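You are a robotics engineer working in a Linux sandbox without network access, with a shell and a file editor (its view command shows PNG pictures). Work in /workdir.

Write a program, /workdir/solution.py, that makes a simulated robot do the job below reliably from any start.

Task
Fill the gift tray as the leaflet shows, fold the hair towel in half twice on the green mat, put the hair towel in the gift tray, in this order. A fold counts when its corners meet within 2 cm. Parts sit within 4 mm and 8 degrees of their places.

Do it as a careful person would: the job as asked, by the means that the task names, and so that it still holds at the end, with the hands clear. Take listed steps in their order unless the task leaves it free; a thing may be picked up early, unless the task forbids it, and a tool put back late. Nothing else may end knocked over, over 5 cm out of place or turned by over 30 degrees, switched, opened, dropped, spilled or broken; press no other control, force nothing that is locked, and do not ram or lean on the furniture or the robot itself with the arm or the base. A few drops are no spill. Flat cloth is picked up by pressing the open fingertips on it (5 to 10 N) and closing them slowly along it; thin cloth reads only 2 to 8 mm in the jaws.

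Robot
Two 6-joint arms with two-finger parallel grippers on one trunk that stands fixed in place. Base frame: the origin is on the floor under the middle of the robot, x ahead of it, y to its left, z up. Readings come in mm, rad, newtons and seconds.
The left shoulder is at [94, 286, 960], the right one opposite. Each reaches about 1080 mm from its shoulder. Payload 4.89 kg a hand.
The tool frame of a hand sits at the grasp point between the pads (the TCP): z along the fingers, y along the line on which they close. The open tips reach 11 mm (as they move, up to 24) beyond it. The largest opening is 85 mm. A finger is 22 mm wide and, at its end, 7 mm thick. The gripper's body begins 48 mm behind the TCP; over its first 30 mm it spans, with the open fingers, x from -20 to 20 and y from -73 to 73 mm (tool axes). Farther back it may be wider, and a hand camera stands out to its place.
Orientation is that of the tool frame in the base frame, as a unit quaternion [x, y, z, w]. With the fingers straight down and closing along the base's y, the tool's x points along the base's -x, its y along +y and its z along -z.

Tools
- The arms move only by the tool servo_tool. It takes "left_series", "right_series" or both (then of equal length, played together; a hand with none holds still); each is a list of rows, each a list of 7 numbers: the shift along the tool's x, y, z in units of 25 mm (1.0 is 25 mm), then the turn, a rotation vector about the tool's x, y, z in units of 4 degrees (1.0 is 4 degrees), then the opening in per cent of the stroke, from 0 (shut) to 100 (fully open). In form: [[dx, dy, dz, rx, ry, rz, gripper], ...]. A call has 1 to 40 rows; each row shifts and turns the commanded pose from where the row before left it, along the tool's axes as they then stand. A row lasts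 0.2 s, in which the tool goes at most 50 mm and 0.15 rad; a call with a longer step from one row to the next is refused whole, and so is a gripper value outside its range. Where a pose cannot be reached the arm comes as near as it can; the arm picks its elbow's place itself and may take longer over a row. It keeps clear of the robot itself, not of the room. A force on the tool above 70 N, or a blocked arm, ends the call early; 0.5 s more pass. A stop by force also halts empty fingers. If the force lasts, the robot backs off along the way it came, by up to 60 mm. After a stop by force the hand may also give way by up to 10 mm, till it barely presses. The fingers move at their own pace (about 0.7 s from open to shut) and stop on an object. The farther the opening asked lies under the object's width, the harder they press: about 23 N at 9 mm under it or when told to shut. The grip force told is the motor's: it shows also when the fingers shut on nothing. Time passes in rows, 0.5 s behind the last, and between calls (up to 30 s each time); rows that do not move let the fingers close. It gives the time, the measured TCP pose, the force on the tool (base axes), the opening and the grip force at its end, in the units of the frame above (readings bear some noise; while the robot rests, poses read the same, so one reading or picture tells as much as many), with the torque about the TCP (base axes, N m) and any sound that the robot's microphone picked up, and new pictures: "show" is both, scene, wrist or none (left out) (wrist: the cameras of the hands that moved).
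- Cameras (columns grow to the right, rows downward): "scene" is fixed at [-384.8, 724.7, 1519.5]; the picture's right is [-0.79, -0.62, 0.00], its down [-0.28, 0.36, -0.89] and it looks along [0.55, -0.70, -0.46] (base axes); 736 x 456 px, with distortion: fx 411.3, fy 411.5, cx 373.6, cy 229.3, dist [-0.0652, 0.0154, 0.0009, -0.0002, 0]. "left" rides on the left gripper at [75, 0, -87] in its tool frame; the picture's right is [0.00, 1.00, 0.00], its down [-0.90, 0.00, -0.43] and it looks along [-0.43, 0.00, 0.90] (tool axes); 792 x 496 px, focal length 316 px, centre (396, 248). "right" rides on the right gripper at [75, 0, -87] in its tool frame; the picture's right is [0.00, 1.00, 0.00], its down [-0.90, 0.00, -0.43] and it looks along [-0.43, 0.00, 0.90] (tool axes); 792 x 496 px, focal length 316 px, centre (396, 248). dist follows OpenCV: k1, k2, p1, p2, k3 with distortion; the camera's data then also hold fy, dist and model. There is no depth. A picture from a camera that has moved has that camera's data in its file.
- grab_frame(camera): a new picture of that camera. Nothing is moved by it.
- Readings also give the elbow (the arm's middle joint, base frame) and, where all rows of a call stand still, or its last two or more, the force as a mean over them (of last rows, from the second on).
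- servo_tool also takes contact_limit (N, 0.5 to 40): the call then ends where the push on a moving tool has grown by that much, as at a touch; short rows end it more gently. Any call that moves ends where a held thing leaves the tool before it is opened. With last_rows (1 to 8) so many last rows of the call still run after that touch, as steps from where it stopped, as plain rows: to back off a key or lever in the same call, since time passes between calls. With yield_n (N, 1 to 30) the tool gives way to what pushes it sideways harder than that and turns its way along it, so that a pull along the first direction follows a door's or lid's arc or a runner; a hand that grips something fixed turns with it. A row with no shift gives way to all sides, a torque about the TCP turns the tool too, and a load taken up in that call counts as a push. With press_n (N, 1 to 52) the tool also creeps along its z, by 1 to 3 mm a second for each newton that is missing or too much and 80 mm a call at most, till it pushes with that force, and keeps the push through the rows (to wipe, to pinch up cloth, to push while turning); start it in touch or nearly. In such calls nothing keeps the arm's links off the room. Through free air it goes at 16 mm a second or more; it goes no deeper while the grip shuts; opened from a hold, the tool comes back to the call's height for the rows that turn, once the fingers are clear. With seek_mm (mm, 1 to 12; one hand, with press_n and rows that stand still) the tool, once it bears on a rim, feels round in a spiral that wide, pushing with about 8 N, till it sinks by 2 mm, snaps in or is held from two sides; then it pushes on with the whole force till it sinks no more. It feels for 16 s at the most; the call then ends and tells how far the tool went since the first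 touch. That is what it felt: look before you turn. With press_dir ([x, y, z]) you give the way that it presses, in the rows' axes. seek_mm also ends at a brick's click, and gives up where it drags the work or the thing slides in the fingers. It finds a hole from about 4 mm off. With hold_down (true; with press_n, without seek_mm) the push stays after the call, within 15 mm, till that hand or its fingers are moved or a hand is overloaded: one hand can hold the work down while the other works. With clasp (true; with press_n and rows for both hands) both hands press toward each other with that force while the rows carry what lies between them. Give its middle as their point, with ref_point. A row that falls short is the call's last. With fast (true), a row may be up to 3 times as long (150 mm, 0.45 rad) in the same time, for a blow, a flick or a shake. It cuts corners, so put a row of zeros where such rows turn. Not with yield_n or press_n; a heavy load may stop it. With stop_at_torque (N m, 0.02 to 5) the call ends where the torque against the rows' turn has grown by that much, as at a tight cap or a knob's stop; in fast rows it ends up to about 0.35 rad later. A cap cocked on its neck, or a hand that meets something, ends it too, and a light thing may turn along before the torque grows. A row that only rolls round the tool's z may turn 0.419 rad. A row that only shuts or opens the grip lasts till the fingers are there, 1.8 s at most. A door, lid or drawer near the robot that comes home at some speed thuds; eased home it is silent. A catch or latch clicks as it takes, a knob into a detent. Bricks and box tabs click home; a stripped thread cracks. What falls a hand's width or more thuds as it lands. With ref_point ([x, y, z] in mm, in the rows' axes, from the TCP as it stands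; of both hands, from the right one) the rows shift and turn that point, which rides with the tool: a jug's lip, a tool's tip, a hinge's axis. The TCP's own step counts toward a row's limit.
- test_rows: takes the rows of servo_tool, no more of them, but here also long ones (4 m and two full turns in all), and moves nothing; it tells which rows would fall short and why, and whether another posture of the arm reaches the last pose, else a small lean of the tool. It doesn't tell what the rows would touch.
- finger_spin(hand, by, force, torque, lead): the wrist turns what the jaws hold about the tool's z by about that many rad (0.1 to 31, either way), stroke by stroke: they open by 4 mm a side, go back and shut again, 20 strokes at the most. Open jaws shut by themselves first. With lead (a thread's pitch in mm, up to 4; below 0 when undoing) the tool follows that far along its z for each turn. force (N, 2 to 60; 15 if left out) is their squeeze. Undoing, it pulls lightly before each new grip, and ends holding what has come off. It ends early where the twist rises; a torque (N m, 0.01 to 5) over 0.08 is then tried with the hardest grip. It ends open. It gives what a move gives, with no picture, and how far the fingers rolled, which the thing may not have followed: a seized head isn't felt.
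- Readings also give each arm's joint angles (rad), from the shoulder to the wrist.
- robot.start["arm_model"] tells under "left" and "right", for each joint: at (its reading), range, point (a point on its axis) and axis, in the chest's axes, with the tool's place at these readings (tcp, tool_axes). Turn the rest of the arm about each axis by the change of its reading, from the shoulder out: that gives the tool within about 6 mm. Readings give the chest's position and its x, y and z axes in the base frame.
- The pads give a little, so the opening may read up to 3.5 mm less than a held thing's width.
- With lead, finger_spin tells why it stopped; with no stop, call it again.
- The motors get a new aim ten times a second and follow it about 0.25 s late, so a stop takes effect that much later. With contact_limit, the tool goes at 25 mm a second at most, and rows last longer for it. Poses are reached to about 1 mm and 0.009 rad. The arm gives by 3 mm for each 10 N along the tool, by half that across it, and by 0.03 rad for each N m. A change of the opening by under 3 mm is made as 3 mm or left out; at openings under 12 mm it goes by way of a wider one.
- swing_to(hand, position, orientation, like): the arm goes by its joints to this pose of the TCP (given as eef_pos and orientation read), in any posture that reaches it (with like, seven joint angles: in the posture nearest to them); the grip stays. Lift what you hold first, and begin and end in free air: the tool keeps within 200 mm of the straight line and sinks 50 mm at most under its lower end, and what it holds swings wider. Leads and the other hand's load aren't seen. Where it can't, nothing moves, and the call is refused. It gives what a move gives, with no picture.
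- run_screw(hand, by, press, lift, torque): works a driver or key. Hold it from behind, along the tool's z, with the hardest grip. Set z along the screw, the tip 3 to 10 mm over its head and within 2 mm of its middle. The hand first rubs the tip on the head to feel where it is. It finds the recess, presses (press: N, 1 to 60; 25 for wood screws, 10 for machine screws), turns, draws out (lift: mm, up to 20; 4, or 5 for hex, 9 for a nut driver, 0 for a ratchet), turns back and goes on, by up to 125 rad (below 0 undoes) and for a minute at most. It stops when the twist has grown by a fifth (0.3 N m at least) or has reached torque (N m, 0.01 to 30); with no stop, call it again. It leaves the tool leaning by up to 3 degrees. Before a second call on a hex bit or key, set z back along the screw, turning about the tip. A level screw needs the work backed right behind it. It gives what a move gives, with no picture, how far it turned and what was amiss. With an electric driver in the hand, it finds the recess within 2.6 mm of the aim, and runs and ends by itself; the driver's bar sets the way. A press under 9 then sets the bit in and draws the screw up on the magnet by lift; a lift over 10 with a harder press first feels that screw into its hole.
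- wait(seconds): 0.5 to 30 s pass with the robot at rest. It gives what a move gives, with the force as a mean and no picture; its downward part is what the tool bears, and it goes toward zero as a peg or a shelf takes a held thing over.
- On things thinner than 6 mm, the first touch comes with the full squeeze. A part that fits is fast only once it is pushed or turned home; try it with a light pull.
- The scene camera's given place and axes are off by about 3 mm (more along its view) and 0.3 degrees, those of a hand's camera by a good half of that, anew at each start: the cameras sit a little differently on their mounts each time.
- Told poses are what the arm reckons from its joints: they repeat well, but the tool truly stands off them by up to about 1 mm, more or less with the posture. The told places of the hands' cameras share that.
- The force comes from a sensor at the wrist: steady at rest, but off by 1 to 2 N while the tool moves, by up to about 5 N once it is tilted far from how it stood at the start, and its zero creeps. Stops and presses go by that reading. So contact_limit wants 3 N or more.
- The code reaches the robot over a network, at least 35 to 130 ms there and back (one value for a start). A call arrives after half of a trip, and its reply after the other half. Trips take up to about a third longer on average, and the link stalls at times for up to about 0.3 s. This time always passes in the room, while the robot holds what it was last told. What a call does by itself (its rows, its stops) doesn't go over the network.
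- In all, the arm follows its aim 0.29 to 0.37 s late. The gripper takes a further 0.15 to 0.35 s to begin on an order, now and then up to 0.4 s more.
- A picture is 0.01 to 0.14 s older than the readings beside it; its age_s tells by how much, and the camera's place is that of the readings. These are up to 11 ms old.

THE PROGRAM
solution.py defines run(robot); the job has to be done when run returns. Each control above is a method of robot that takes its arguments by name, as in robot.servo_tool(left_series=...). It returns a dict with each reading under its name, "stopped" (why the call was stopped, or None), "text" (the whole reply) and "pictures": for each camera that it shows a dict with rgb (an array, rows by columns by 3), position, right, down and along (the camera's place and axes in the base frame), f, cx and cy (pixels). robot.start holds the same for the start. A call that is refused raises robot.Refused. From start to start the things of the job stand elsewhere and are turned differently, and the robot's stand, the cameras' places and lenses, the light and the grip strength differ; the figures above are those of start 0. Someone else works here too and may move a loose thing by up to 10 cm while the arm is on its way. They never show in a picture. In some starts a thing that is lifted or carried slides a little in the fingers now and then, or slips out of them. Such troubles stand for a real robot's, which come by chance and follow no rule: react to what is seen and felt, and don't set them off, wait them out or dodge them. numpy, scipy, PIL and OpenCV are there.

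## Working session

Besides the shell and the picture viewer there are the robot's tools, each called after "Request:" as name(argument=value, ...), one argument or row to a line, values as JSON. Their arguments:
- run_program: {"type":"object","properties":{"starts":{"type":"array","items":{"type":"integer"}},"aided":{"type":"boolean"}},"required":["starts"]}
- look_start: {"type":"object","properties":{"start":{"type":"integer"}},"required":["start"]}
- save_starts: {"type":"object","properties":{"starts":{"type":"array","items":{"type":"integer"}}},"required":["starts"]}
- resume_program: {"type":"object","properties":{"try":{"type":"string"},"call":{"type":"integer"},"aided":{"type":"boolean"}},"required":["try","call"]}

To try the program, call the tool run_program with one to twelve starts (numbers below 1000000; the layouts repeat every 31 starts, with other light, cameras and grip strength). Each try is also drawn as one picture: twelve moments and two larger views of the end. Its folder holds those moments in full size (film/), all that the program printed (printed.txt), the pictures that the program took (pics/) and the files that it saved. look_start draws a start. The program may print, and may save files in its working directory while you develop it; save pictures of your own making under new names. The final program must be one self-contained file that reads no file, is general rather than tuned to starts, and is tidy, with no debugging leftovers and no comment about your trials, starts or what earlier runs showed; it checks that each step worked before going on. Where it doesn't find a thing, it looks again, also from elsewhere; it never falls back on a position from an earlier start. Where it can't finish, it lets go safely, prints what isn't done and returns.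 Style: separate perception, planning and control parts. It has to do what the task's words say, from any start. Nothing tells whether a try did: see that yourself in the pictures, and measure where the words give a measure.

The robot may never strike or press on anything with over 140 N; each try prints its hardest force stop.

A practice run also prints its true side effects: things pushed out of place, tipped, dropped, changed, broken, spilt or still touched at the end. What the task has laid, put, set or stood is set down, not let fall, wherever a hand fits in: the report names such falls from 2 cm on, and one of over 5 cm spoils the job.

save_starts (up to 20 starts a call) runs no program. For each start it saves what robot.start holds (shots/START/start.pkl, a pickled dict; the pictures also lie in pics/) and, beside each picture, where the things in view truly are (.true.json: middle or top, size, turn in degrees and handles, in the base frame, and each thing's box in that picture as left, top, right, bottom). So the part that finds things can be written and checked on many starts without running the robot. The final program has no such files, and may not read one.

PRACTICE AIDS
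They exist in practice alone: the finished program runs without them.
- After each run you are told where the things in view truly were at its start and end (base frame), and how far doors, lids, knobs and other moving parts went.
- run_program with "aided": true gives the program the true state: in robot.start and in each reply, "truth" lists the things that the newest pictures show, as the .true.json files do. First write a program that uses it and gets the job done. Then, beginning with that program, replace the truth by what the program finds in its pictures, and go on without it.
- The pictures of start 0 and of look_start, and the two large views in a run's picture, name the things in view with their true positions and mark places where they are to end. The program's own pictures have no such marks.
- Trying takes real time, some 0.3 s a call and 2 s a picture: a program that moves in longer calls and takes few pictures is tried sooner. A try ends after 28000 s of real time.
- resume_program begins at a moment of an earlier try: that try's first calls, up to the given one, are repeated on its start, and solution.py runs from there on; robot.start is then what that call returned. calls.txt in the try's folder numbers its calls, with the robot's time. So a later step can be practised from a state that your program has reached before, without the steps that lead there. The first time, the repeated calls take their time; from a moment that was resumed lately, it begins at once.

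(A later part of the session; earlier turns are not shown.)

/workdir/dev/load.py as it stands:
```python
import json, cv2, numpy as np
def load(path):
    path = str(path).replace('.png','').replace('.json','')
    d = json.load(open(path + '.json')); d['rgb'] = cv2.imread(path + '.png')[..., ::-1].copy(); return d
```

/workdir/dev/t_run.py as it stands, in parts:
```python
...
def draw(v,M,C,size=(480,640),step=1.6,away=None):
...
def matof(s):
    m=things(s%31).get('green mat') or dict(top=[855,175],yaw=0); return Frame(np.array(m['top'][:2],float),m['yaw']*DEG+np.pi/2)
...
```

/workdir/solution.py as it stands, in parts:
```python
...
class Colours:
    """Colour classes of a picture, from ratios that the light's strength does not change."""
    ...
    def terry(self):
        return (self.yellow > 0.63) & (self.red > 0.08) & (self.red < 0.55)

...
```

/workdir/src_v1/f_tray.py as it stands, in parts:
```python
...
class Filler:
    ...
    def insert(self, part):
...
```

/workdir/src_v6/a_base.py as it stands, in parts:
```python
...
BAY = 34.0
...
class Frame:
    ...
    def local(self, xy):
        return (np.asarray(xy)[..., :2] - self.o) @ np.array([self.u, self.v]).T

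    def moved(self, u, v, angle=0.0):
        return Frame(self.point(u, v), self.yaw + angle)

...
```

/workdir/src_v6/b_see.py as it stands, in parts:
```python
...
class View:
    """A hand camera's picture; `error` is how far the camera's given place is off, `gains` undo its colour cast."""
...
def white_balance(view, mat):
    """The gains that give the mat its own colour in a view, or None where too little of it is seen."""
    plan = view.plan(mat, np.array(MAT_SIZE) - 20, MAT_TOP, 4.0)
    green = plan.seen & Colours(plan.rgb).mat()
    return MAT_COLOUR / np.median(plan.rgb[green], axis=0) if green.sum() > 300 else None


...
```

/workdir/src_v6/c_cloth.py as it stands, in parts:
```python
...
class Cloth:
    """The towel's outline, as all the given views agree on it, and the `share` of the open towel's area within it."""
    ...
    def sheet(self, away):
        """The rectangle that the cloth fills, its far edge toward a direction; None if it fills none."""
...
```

View /workdir/view/a.png

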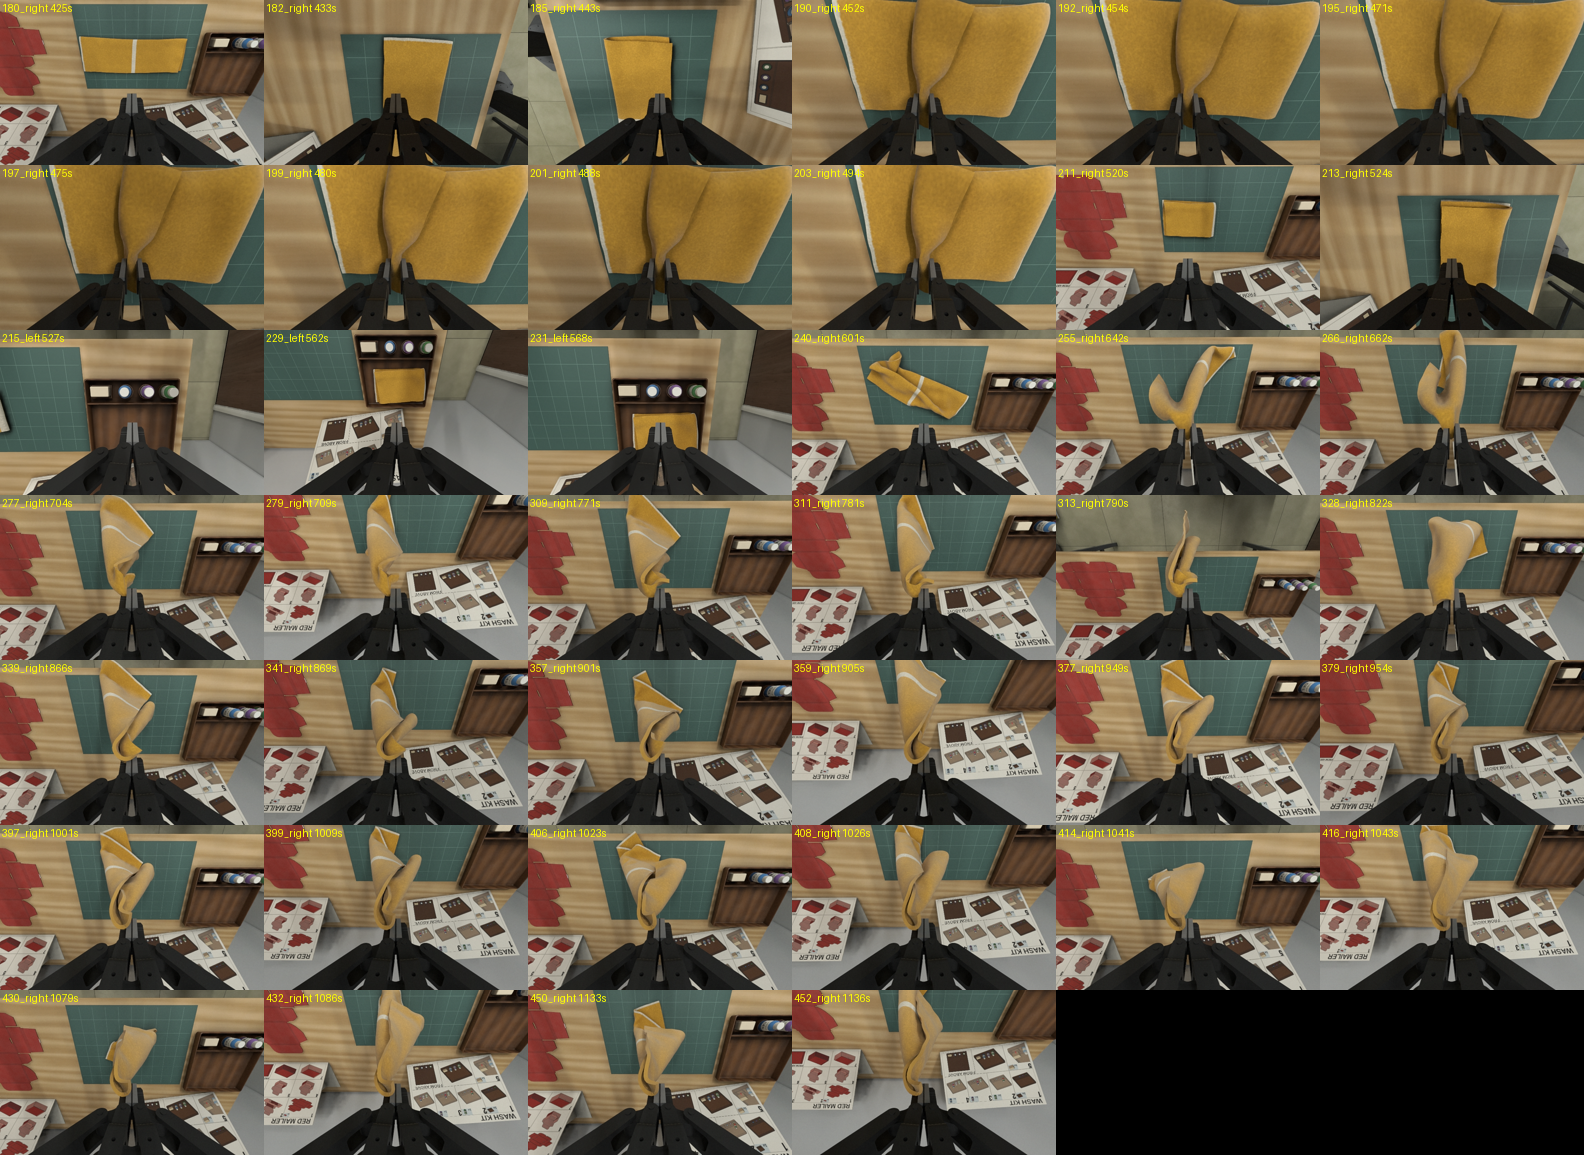

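```bash
cd /workdir; cat dev/t_run.py | head -50; cat > dev/mont2.py <<'E'
"""mont2.py RUN t0 t1 [cols] [every]: hand pictures of a time span"""
import re,glob,os,sys
from PIL import Image,ImageDraw
d='runs/'+sys.argv[1]; t0,t1=map(float,sys.argv[2:4]); n=int(sys.argv[4]) if sys.argv[4:] else 6; ev=int(sys.argv[5]) if sys.argv[5:] else 1
T={int(l.split()[0]):float(l.split()[1]) for l in open(d+'/calls.txt')}
num=lambda f:int(os.path.basename(f).split('_')[0])
fs=sorted(glob.glob(d+'/pics/*_left.png')+glob.glob(d+'/pics/*_right.png'),key=num)
sel=[f for f in fs if t0<T.get(num(f),0)<t1][::ev][:48]
W=1500//n; H=W*496//792
im=Image.new('RGB',(W*n,H*((len(sel)+n-1)//n)))
for k,f in enumerate(sel):
    a=Image.open(f).convert('RGB').resize((W,H)); ImageDraw.Draw(a).text((2,2),f'{os.path.basename(f)[:-4]} {T[num(f)]:.0f}s',fill='yellow'); im.paste(a,(k%n*W,k//n*H))
if os.path.exists('view/a.png'): os.remove('view/a.png')
im.save('view/a.png'); print(len(sel))
E
python3 dev/mont2.py 058_start1003 1150 2000 7 2
```

```text
"""top views with detection for the inspections of runs: t_run.py [-s scale] [-c cols] RUN[:first[:last]] ..."""
import sys,glob,re; sys.path.insert(0,'dev')
exec(open('solution.py').read()); note=lambda *a,**k:None
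from load import load; from truth import things; from mont import mont
def draw(v,M,C,size=(480,640),step=1.6,away=None):
    P=v.plan(M,size,MAT_TOP+5,step); im=np.clip(P.rgb*P.seen[...,None],0,255).astype(np.uint8)[::-1,::-1,::-1].copy()
    px=lambda p:((np.array(size[::-1])/2-M.local(p)[...,::-1])/step).round().astype(np.int32)
    if not C.found: return im
    cv2.polylines(im,[px(C.outline)],True,(0,0,255),1)
    for c in C.tips():
        for e in c.edges: cv2.line(im,tuple(px(c.tip)),tuple(px(c.tip+30*e)),(255,0,0),2)
        cv2.putText(im,str(round(c.angle/DEG)),tuple(px(c.tip+14*c.outward)-[8,-4]),0,0.4,(255,255,255),1)
    S=C.sheet(M.u)
    for k,(a,b) in enumerate(corner_pairs(C,M,[],[])[:1]): cv2.line(im,tuple(px(a.tip)),tuple(px(b.tip)),(255,0,255),1); cv2.putText(im,f'{C.stripe_between(a.tip,b.tip):.2f} {length(a.tip-b.tip):.0f}',(200,16),0,0.5,(255,255,255),1)
    if S: cv2.polylines(im,[px(S.corners)],True,(0,255,0),1)
    return im
def matof(s):
    m=things(s%31).get('green mat') or dict(top=[855,175],yaw=0); return Frame(np.array(m['top'][:2],float),m['yaw']*DEG+np.pi/2)
def looks(run):
    r=glob.glob(f'runs/{run}')[0]; M=matof(int(r.split('start')[1])); W=plan_place(M); out=[]
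    for f in sorted(glob.glob(r+'/pics/*[tl].json')):
        d=load(f)
        if d['position'][2]>TABLE+420 and d['position'][2]<TABLE+530 and abs(wrap(bearing(d['right'])-W.yaw-np.pi/2))<.1 and int(f.split('/')[-1][:3])>9: out.append((f,d))
    return M,W,out
if __name__=='__main__':
    a=sys.argv[1:]; o=dict(s=1.0,c=4)
    while a[0][0]=='-': o[a[0][1]]=float(a[1]); a=a[2:]
    ims=[];L=[]
    for spec in a:
        run,*rng=spec.split(':'); M,W,out=looks(run)
        for f,d in out[slice(*(int(x) if x else None for x in rng+['']))] if rng else out:
            v=View(d,0,0,white_balance(View(d,0),M)); C=Cloth([v],M,M.moved(55,390)); ims.append(draw(v,W if M.local(C.centre)[1]<250 else M.moved(55,390),C)); L.append(run[-3:]+' '+f.split('/')[-1][:3])
    mont(ims,'view/a.png',int(o['c']),o['s'],L)
27
```

View /workdir/view/a.png

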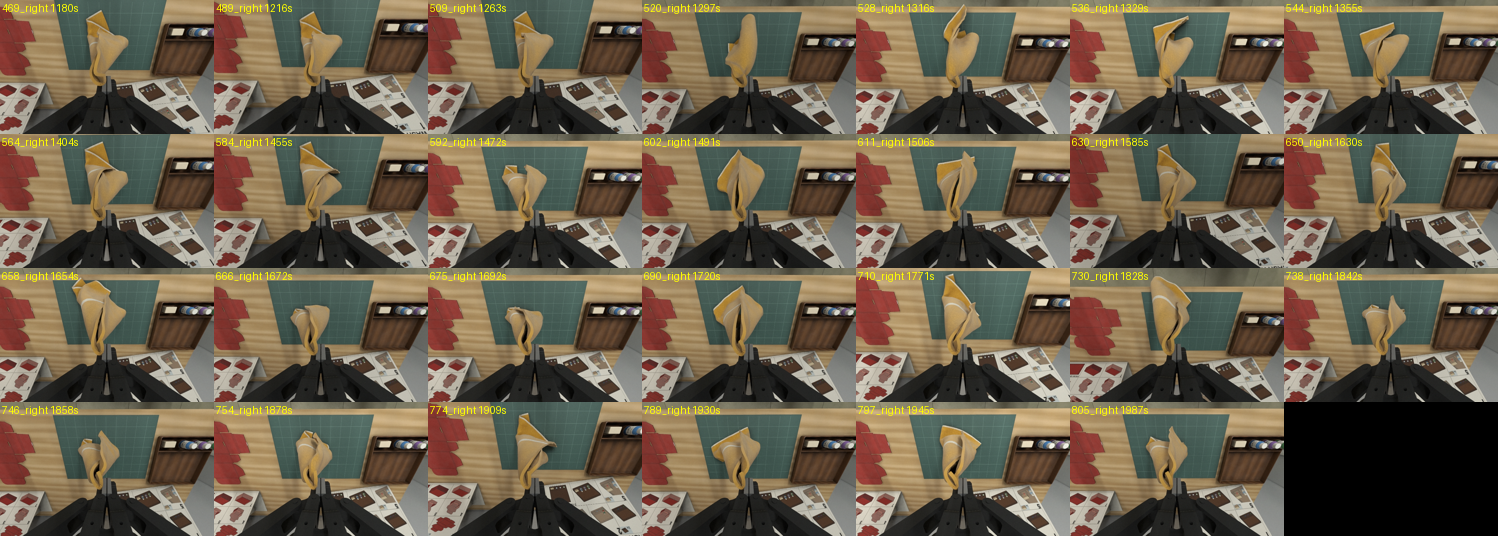

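```bash
cd /workdir; cat > /tmp/r1.py <<'E'
import sys; sys.path.insert(0,'dev')
exec(open('dev/t_run.py').read().split("if __name__")[0])
M=matof(1003); Tr=M.moved(55,390)
for f in ('229_left',):
    d=load(f'runs/058_start1003/pics/{f}.json'); 
    d0=load('runs/058_start1003/pics/002_left.json') 
    g=white_balance(View(d0,0),M)
    v=View(d,0,0,g); C=Cloth([v],M,Tr); S=C.sheet(Tr.u); print(C.share,C.on_tray,C.hidden.mean(),S and (S.sides,S.rounded,Tr.moved(BAY,0).local(S.corners)))
    cv2.imwrite('view/b.png',cv2.resize(draw(v,Tr,C,(360,400),0.8),None,fx=1.5,fy=1.5))
E
python3 /tmp/r1.py
```

```text
0.28169848511693835 True 0.0 (array([156.618361  , 143.03277128, 198.61448502, 225.88875423]), np.float64(14.287013707642988), array([[-57.29002112, -88.3802512 ],
       [ 99.26743026, -92.74779313],
       [ 81.7685033 , 132.46214636],
       [-59.52457711, 110.22166324]]))
```

```bash
cd /workdir; python3 dev/mont2.py 058_start1003 1980 2300 5 1; awk '$2>598 && $2<665' runs/058_start1003/calls.txt | tr '\n' ';'; echo; awk '$2>1940 && $2<2110' runs/058_start1003/calls.txt | sed 's/ s servo_tool/s/; s/ s grab_frame/G/' | tr '\n' ';'; cat dev/res.py | head -40 | cut -c1-200; cat dev/mkres.py; cat dev/x7.py
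```

```text
22
240 600.7 s servo_tool;241 601.9 s servo_tool;242 603.0 s servo_tool;243 604.9 s servo_tool;244 615.5 s servo_tool;245 617.6 s servo_tool;246 618.6 s servo_tool;247 620.0 s servo_tool;248 621.9 s servo_tool;249 627.4 s servo_tool;250 629.6 s servo_tool;251 630.8 s servo_tool;252 632.4 s servo_tool;253 634.4 s servo_tool;254 639.5 s servo_tool;255 641.9 s servo_tool;256 643.9 s servo_tool;257 647.9 s servo_tool;258 649.6 s servo_tool;259 651.6 s servo_tool;260 654.9 s servo_tool;261 657.5 s servo_tool;262 657.7 s grab_frame;263 659.1 s servo_tool;264 659.2 s grab_frame;265 661.5 s servo_tool;266 661.6 s grab_frame;
795 1941.3s;796 1941.5G;797 1944.9s;798 1947.2s;799 1962.1s;800 1964.8s;801 1966.0s;802 1967.8s;803 1969.5s;804 1979.5s;805 1987.1s;806 1989.1s;807 1990.8s;808 1993.1s;809 1993.3G;810 1994.8s;811 1994.9G;812 2000.1s;813 2002.9s;814 2005.2s;815 2011.8s;816 2013.9s;817 2014.9s;818 2016.7s;819 2018.7s;820 2025.0s;821 2027.5s;822 2029.4s;823 2033.4s;824 2034.8s;825 2036.5s;826 2038.9s;827 2042.2s;828 2042.3G;829 2044.8s;830 2044.9G;831 2050.6s;832 2053.7s;833 2056.3s;834 2063.1s;835 2065.1s;836 2066.0s;837 2067.6s;838 2069.6s;839 2075.4s;840 2077.8s;841 2079.8s;842 2084.2s;843 2085.6s;844 2087.5s;845 2090.8s;846 2092.9s;847 2093.1G;848 2094.8s;849 2094.9G;850 2098.2s;851 2100.4s;852 2104.2s;853 2106.0s;854 2107.8s;855 2107.9G;856 2109.5s;857 2109.7G;
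STATES = [dict(c=np.array([[853.0, 75.0, 753.0], [851.0, 82.0, 745.0], [849.0, -333.0, 745.0], [855.0, -338.0, 749.0]]), stage=1, model={'left': {'at': [-0.19984, 0.10838, 0.0, 1.79629, 1.90485, 1.570
def tc(robot): return np.array([t for t in robot.grab_frame(camera='scene')['truth'] if 'towel' in t['name']][0]['own_corners'])
def restore(robot):
    st = {**robot.grab_frame(camera='right'), **robot.wait(seconds=0.5)}; c = tc(robot); s = min(STATES, key=lambda s: length(s['c'] - c)); st['arm_model'] = s['model']
    class R:
        start = st
        def __getattr__(s, k): return getattr(robot, k)
    room = Room(st); hands = Hands(R(), room); room.mat = s['mat']; room.tray = s['tray']; room.filled = True
    hands.camera_error = s['err']; hands.gains = s['gains']; hands.jaws = dict.fromkeys(HANDS, 0.0)
    f = Folder(hands, Bench(hands)); f.stage = s['stage']; f.sheet = Sheet(s['corners']); f.expected, f.away = f.sheet.frame.o, f.sheet.frame.u
    return f
"""mkres.py RUN:K .. : harness dev/res.py that restores the state of close-up K (chosen by the camera's place)"""
import sys,glob,pickle,numpy as np
A=lambda v:'None' if v is None else f'np.array({np.round(v,4).tolist()})'; D=lambda d:'{'+', '.join(f'{k!r}: {A(v)}' for k,v in d.items())+'}'
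S=[]
for spec in sys.argv[1:]:
    run,k=spec.split(':'); r=glob.glob('runs/'+run)[0]; stage,pics,c,err,gains,R,mat,tray,last=pickle.load(open(r+'/close.pkl','rb'))[int(k)][:9]
    model=pickle.load(open(f"shots/{int(r.split('start')[1])%31}/start.pkl",'rb')); (h,p),=pics.items()
    S.append(f"dict(c={A(c)}, stage={stage}, model={model['arm_model']!r}, mat=Frame({A(mat['o'])}, {mat['yaw']}), tray=Frame({A(tray['o'])}, {tray['yaw']}), err={D(err)}, gains={D(gains)}, corners={A(last)})")
open('dev/res.py','w').write(f'''
STATES = [{', '.join(S)}]
def tc(robot): return np.array([t for t in robot.grab_frame(camera='scene')['truth'] if 'towel' in t['name']][0]['own_corners'])
def restore(robot):
    st = {{**robot.grab_frame(camera='right'), **robot.wait(seconds=0.5)}}; c = tc(robot); s = min(STATES, key=lambda s: length(s['c'] - c)); st['arm_model'] = s['model']
    class R:
        start = st
        def __getattr__(s, k): return getattr(robot, k)
    room = Room(st); hands = Hands(R(), room); room.mat = s['mat']; room.tray = s['tray']; room.filled = True
    hands.camera_error = s['err']; hands.gains = s['gains']; hands.jaws = dict.fromkeys(HANDS, 0.0)
    f = Folder(hands, Bench(hands)); f.stage = s['stage']; f.sheet = Sheet(s['corners']); f.expected, f.away = f.sheet.frame.o, f.sheet.frame.u
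    return f
''')
def run(robot):
    f = restore(robot)
    _carry = f.carry
    def carry(ways, speed):
        _carry(ways, speed); c = tc(robot)
        if f.stage == 2: print('\n  ', [f.hands.opening(h) for h in ways], (f.sheet.frame.local(c) - f.sheet.frame.local(c[0])).round().astype(int).tolist(), end='')
    f.carry = carry
    while f.stage < 3 and f.stage: f.step()
    f.step() if 0 else None
    c = f.inspect(); s = c.sheet(f.away); note_cloth(f, c, s); s and f.is_neat(s, 3)
```

View /workdir/view/a.png

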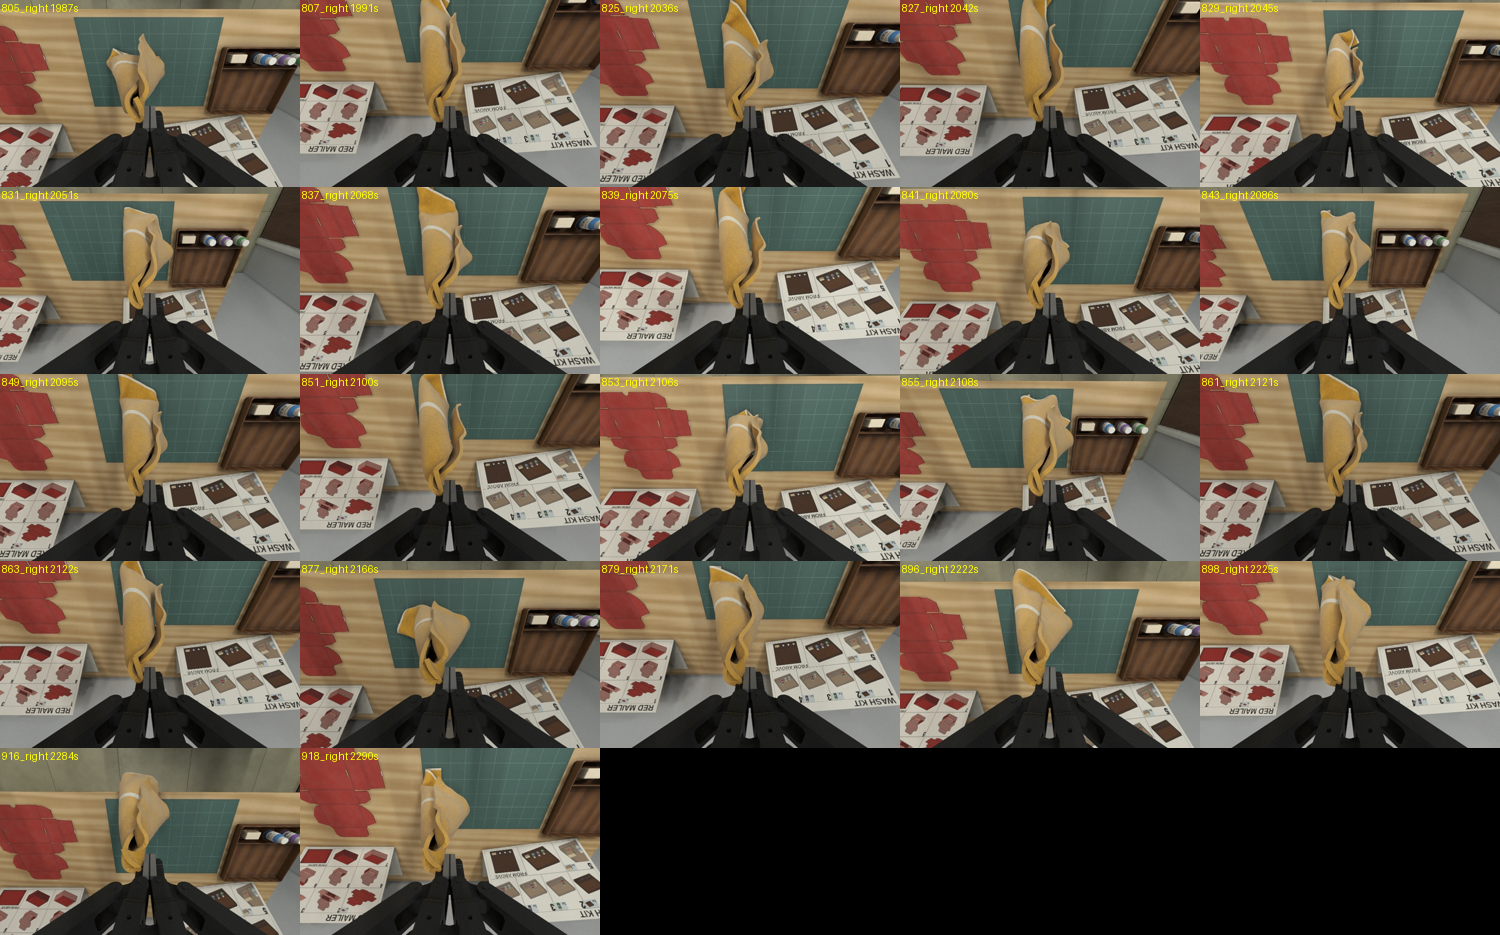

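```bash
cd /workdir
python3 - <<'E'
import glob,os,json
from PIL import Image,ImageDraw
num=lambda f:int(os.path.basename(f).split('_')[0])
sel=[]
for run in ('058_start1000','058_start1007'):
    fs=sorted(glob.glob(f'runs/{run}/pics/*_left.json')+glob.glob(f'runs/{run}/pics/*_right.json'),key=num)
    c=[f for f in fs if abs(json.load(open(f))['position'][2]-980)<4]
    print(run,[os.path.basename(f) for f in c]); sel+=c[2:3] if '1000' in run else c[:8]
n=3;W=528;H=330
im=Image.new('RGB',(W*n,H*((len(sel)+n-1)//n)))
for k,f in enumerate(sel):
    a=Image.open(f[:-4]+'png').convert('RGB').crop((130,0,658,330)); ImageDraw.Draw(a).text((2,2),f[14:18]+os.path.basename(f),fill='yellow'); im.paste(a,(k%n*W,k//n*H))
os.remove('view/a.png'); im.save('view/a.png')
E
```

```text
058_start1000 ['192_right.json', '194_left.json', '210_right.json', '230_left.json']
058_start1007 ['221_right.json', '223_left.json', '320_right.json', '322_left.json', '352_right.json', '354_left.json', '432_right.json', '434_left.json', '464_right.json', '482_left.json']
```

View /workdir/view/a.png

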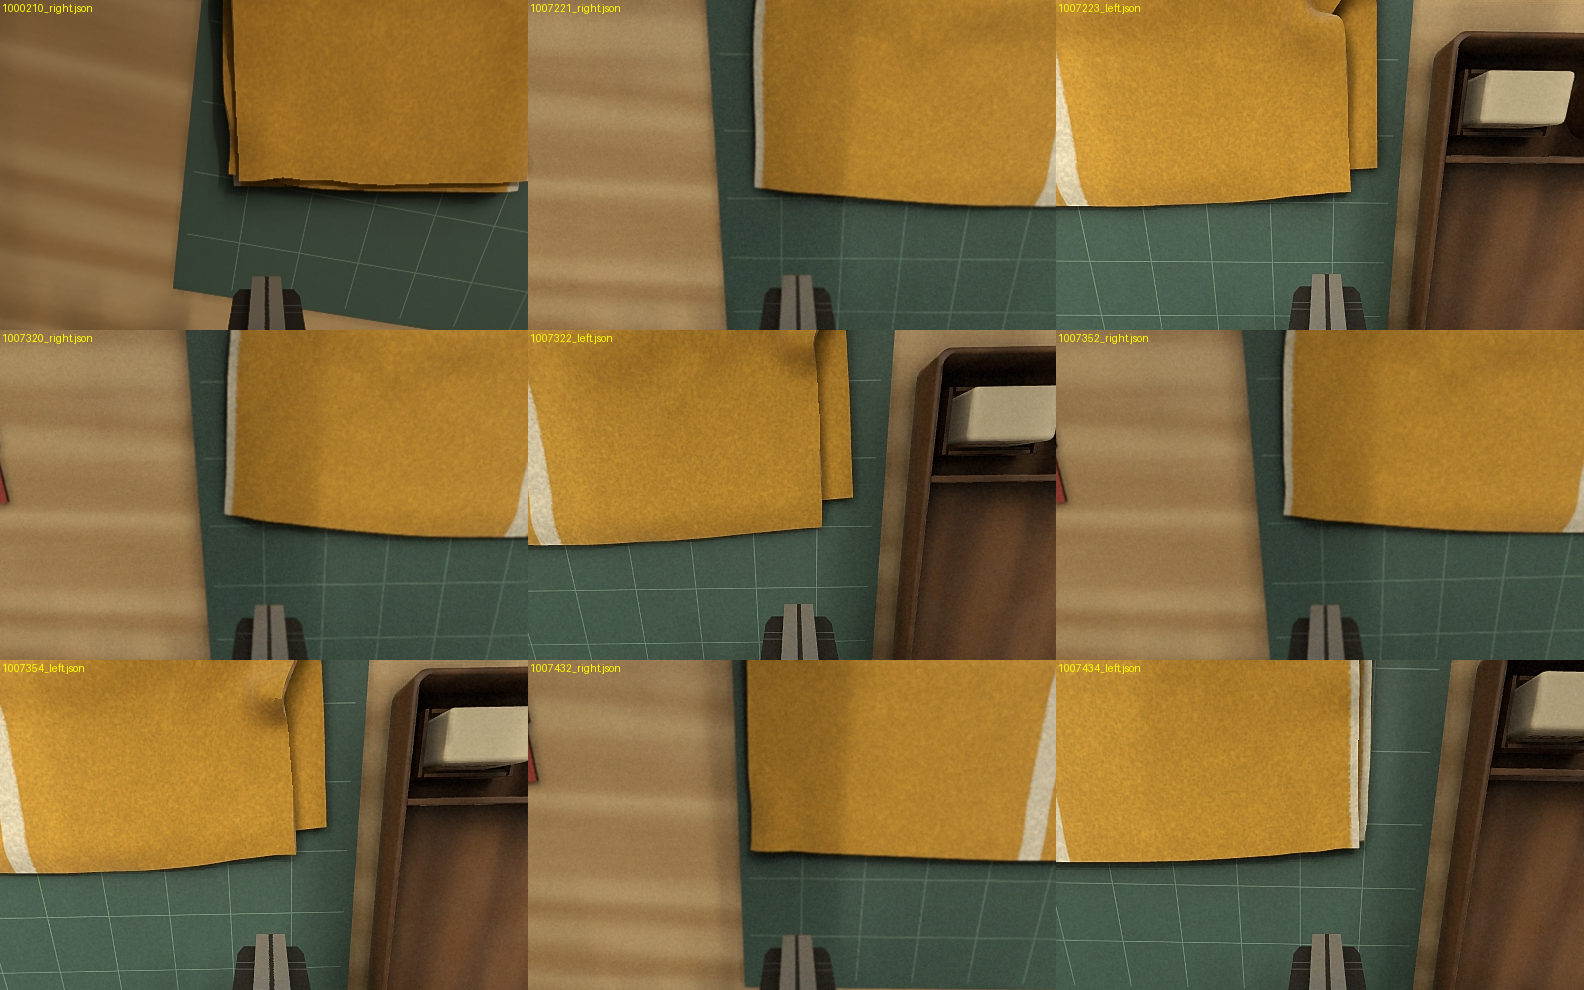

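```bash
cd /workdir; cat > /tmp/hk.py <<'E'
import sys,glob,os,json; sys.path.insert(0,'dev')
exec(open('solution.py').read())
from load import load
num=lambda f:int(os.path.basename(f).split('_')[0])
def share(d):
    v=View(d,0); c=Colours(v.rgb); r,k=np.indices(v.clear.shape); near=(np.hypot(k-396,r-280)<55)&(v.clear>0)
    return c.terry()[near].mean()
for run in sorted(glob.glob('runs/058_*')):
    fs=sorted(glob.glob(run+'/pics/*_left.json')+glob.glob(run+'/pics/*_right.json'),key=num)
    s=[(num(f),share(load(f))) for f in fs if json.load(open(f))['position'][2]>1160]
    if '1003' in run:
        h=[x for n,x in s if 250<n<920]; print('hooked',np.sort(h)[:12].round(2),np.median(h).round(2)); s=[(n,x) for n,x in s if not 250<n<920]
    print(run[-4:],len(s),[round(float(x),2) for n,x in s if x>0.01])
E
python3 /tmp/hk.py
```

```text
1000 11 [0.08, 0.04, 0.03, 0.13, 0.79]
1001 24 [0.02, 0.16, 0.17, 0.16, 0.08, 0.41, 0.31, 0.36, 0.36, 0.27]
1002 13 [0.05, 0.17, 0.46, 0.25, 0.46]
hooked [0.03 0.04 0.05 0.07 0.08 0.09 0.1  0.1  0.1  0.1  0.11 0.11] 0.21
1003 36 [0.59, 0.21, 0.07, 0.22, 0.07, 0.24, 0.08, 0.39, 0.39, 0.31, 0.29, 0.04, 0.09, 0.42, 0.51, 0.4, 0.44, 0.32, 0.21]
1004 10 [0.39, 0.23, 0.25]
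1005 11 [0.08, 0.64, 0.43]
1006 10 [0.09, 0.01, 0.04, 0.51, 0.45]
1007 26 [0.32, 0.01, 0.09, 0.32, 0.01, 0.32, 0.18, 0.17, 0.45, 0.17, 0.22, 0.19, 0.24, 0.21]
1008 10 [0.14, 0.05, 0.14]
1009 15 [0.11, 0.56, 0.73, 0.39]
1010 12 [0.01, 0.29, 0.43, 0.05, 0.32]
1011 15 [0.07, 0.36, 0.11, 0.47, 0.56, 0.41, 0.43]
```

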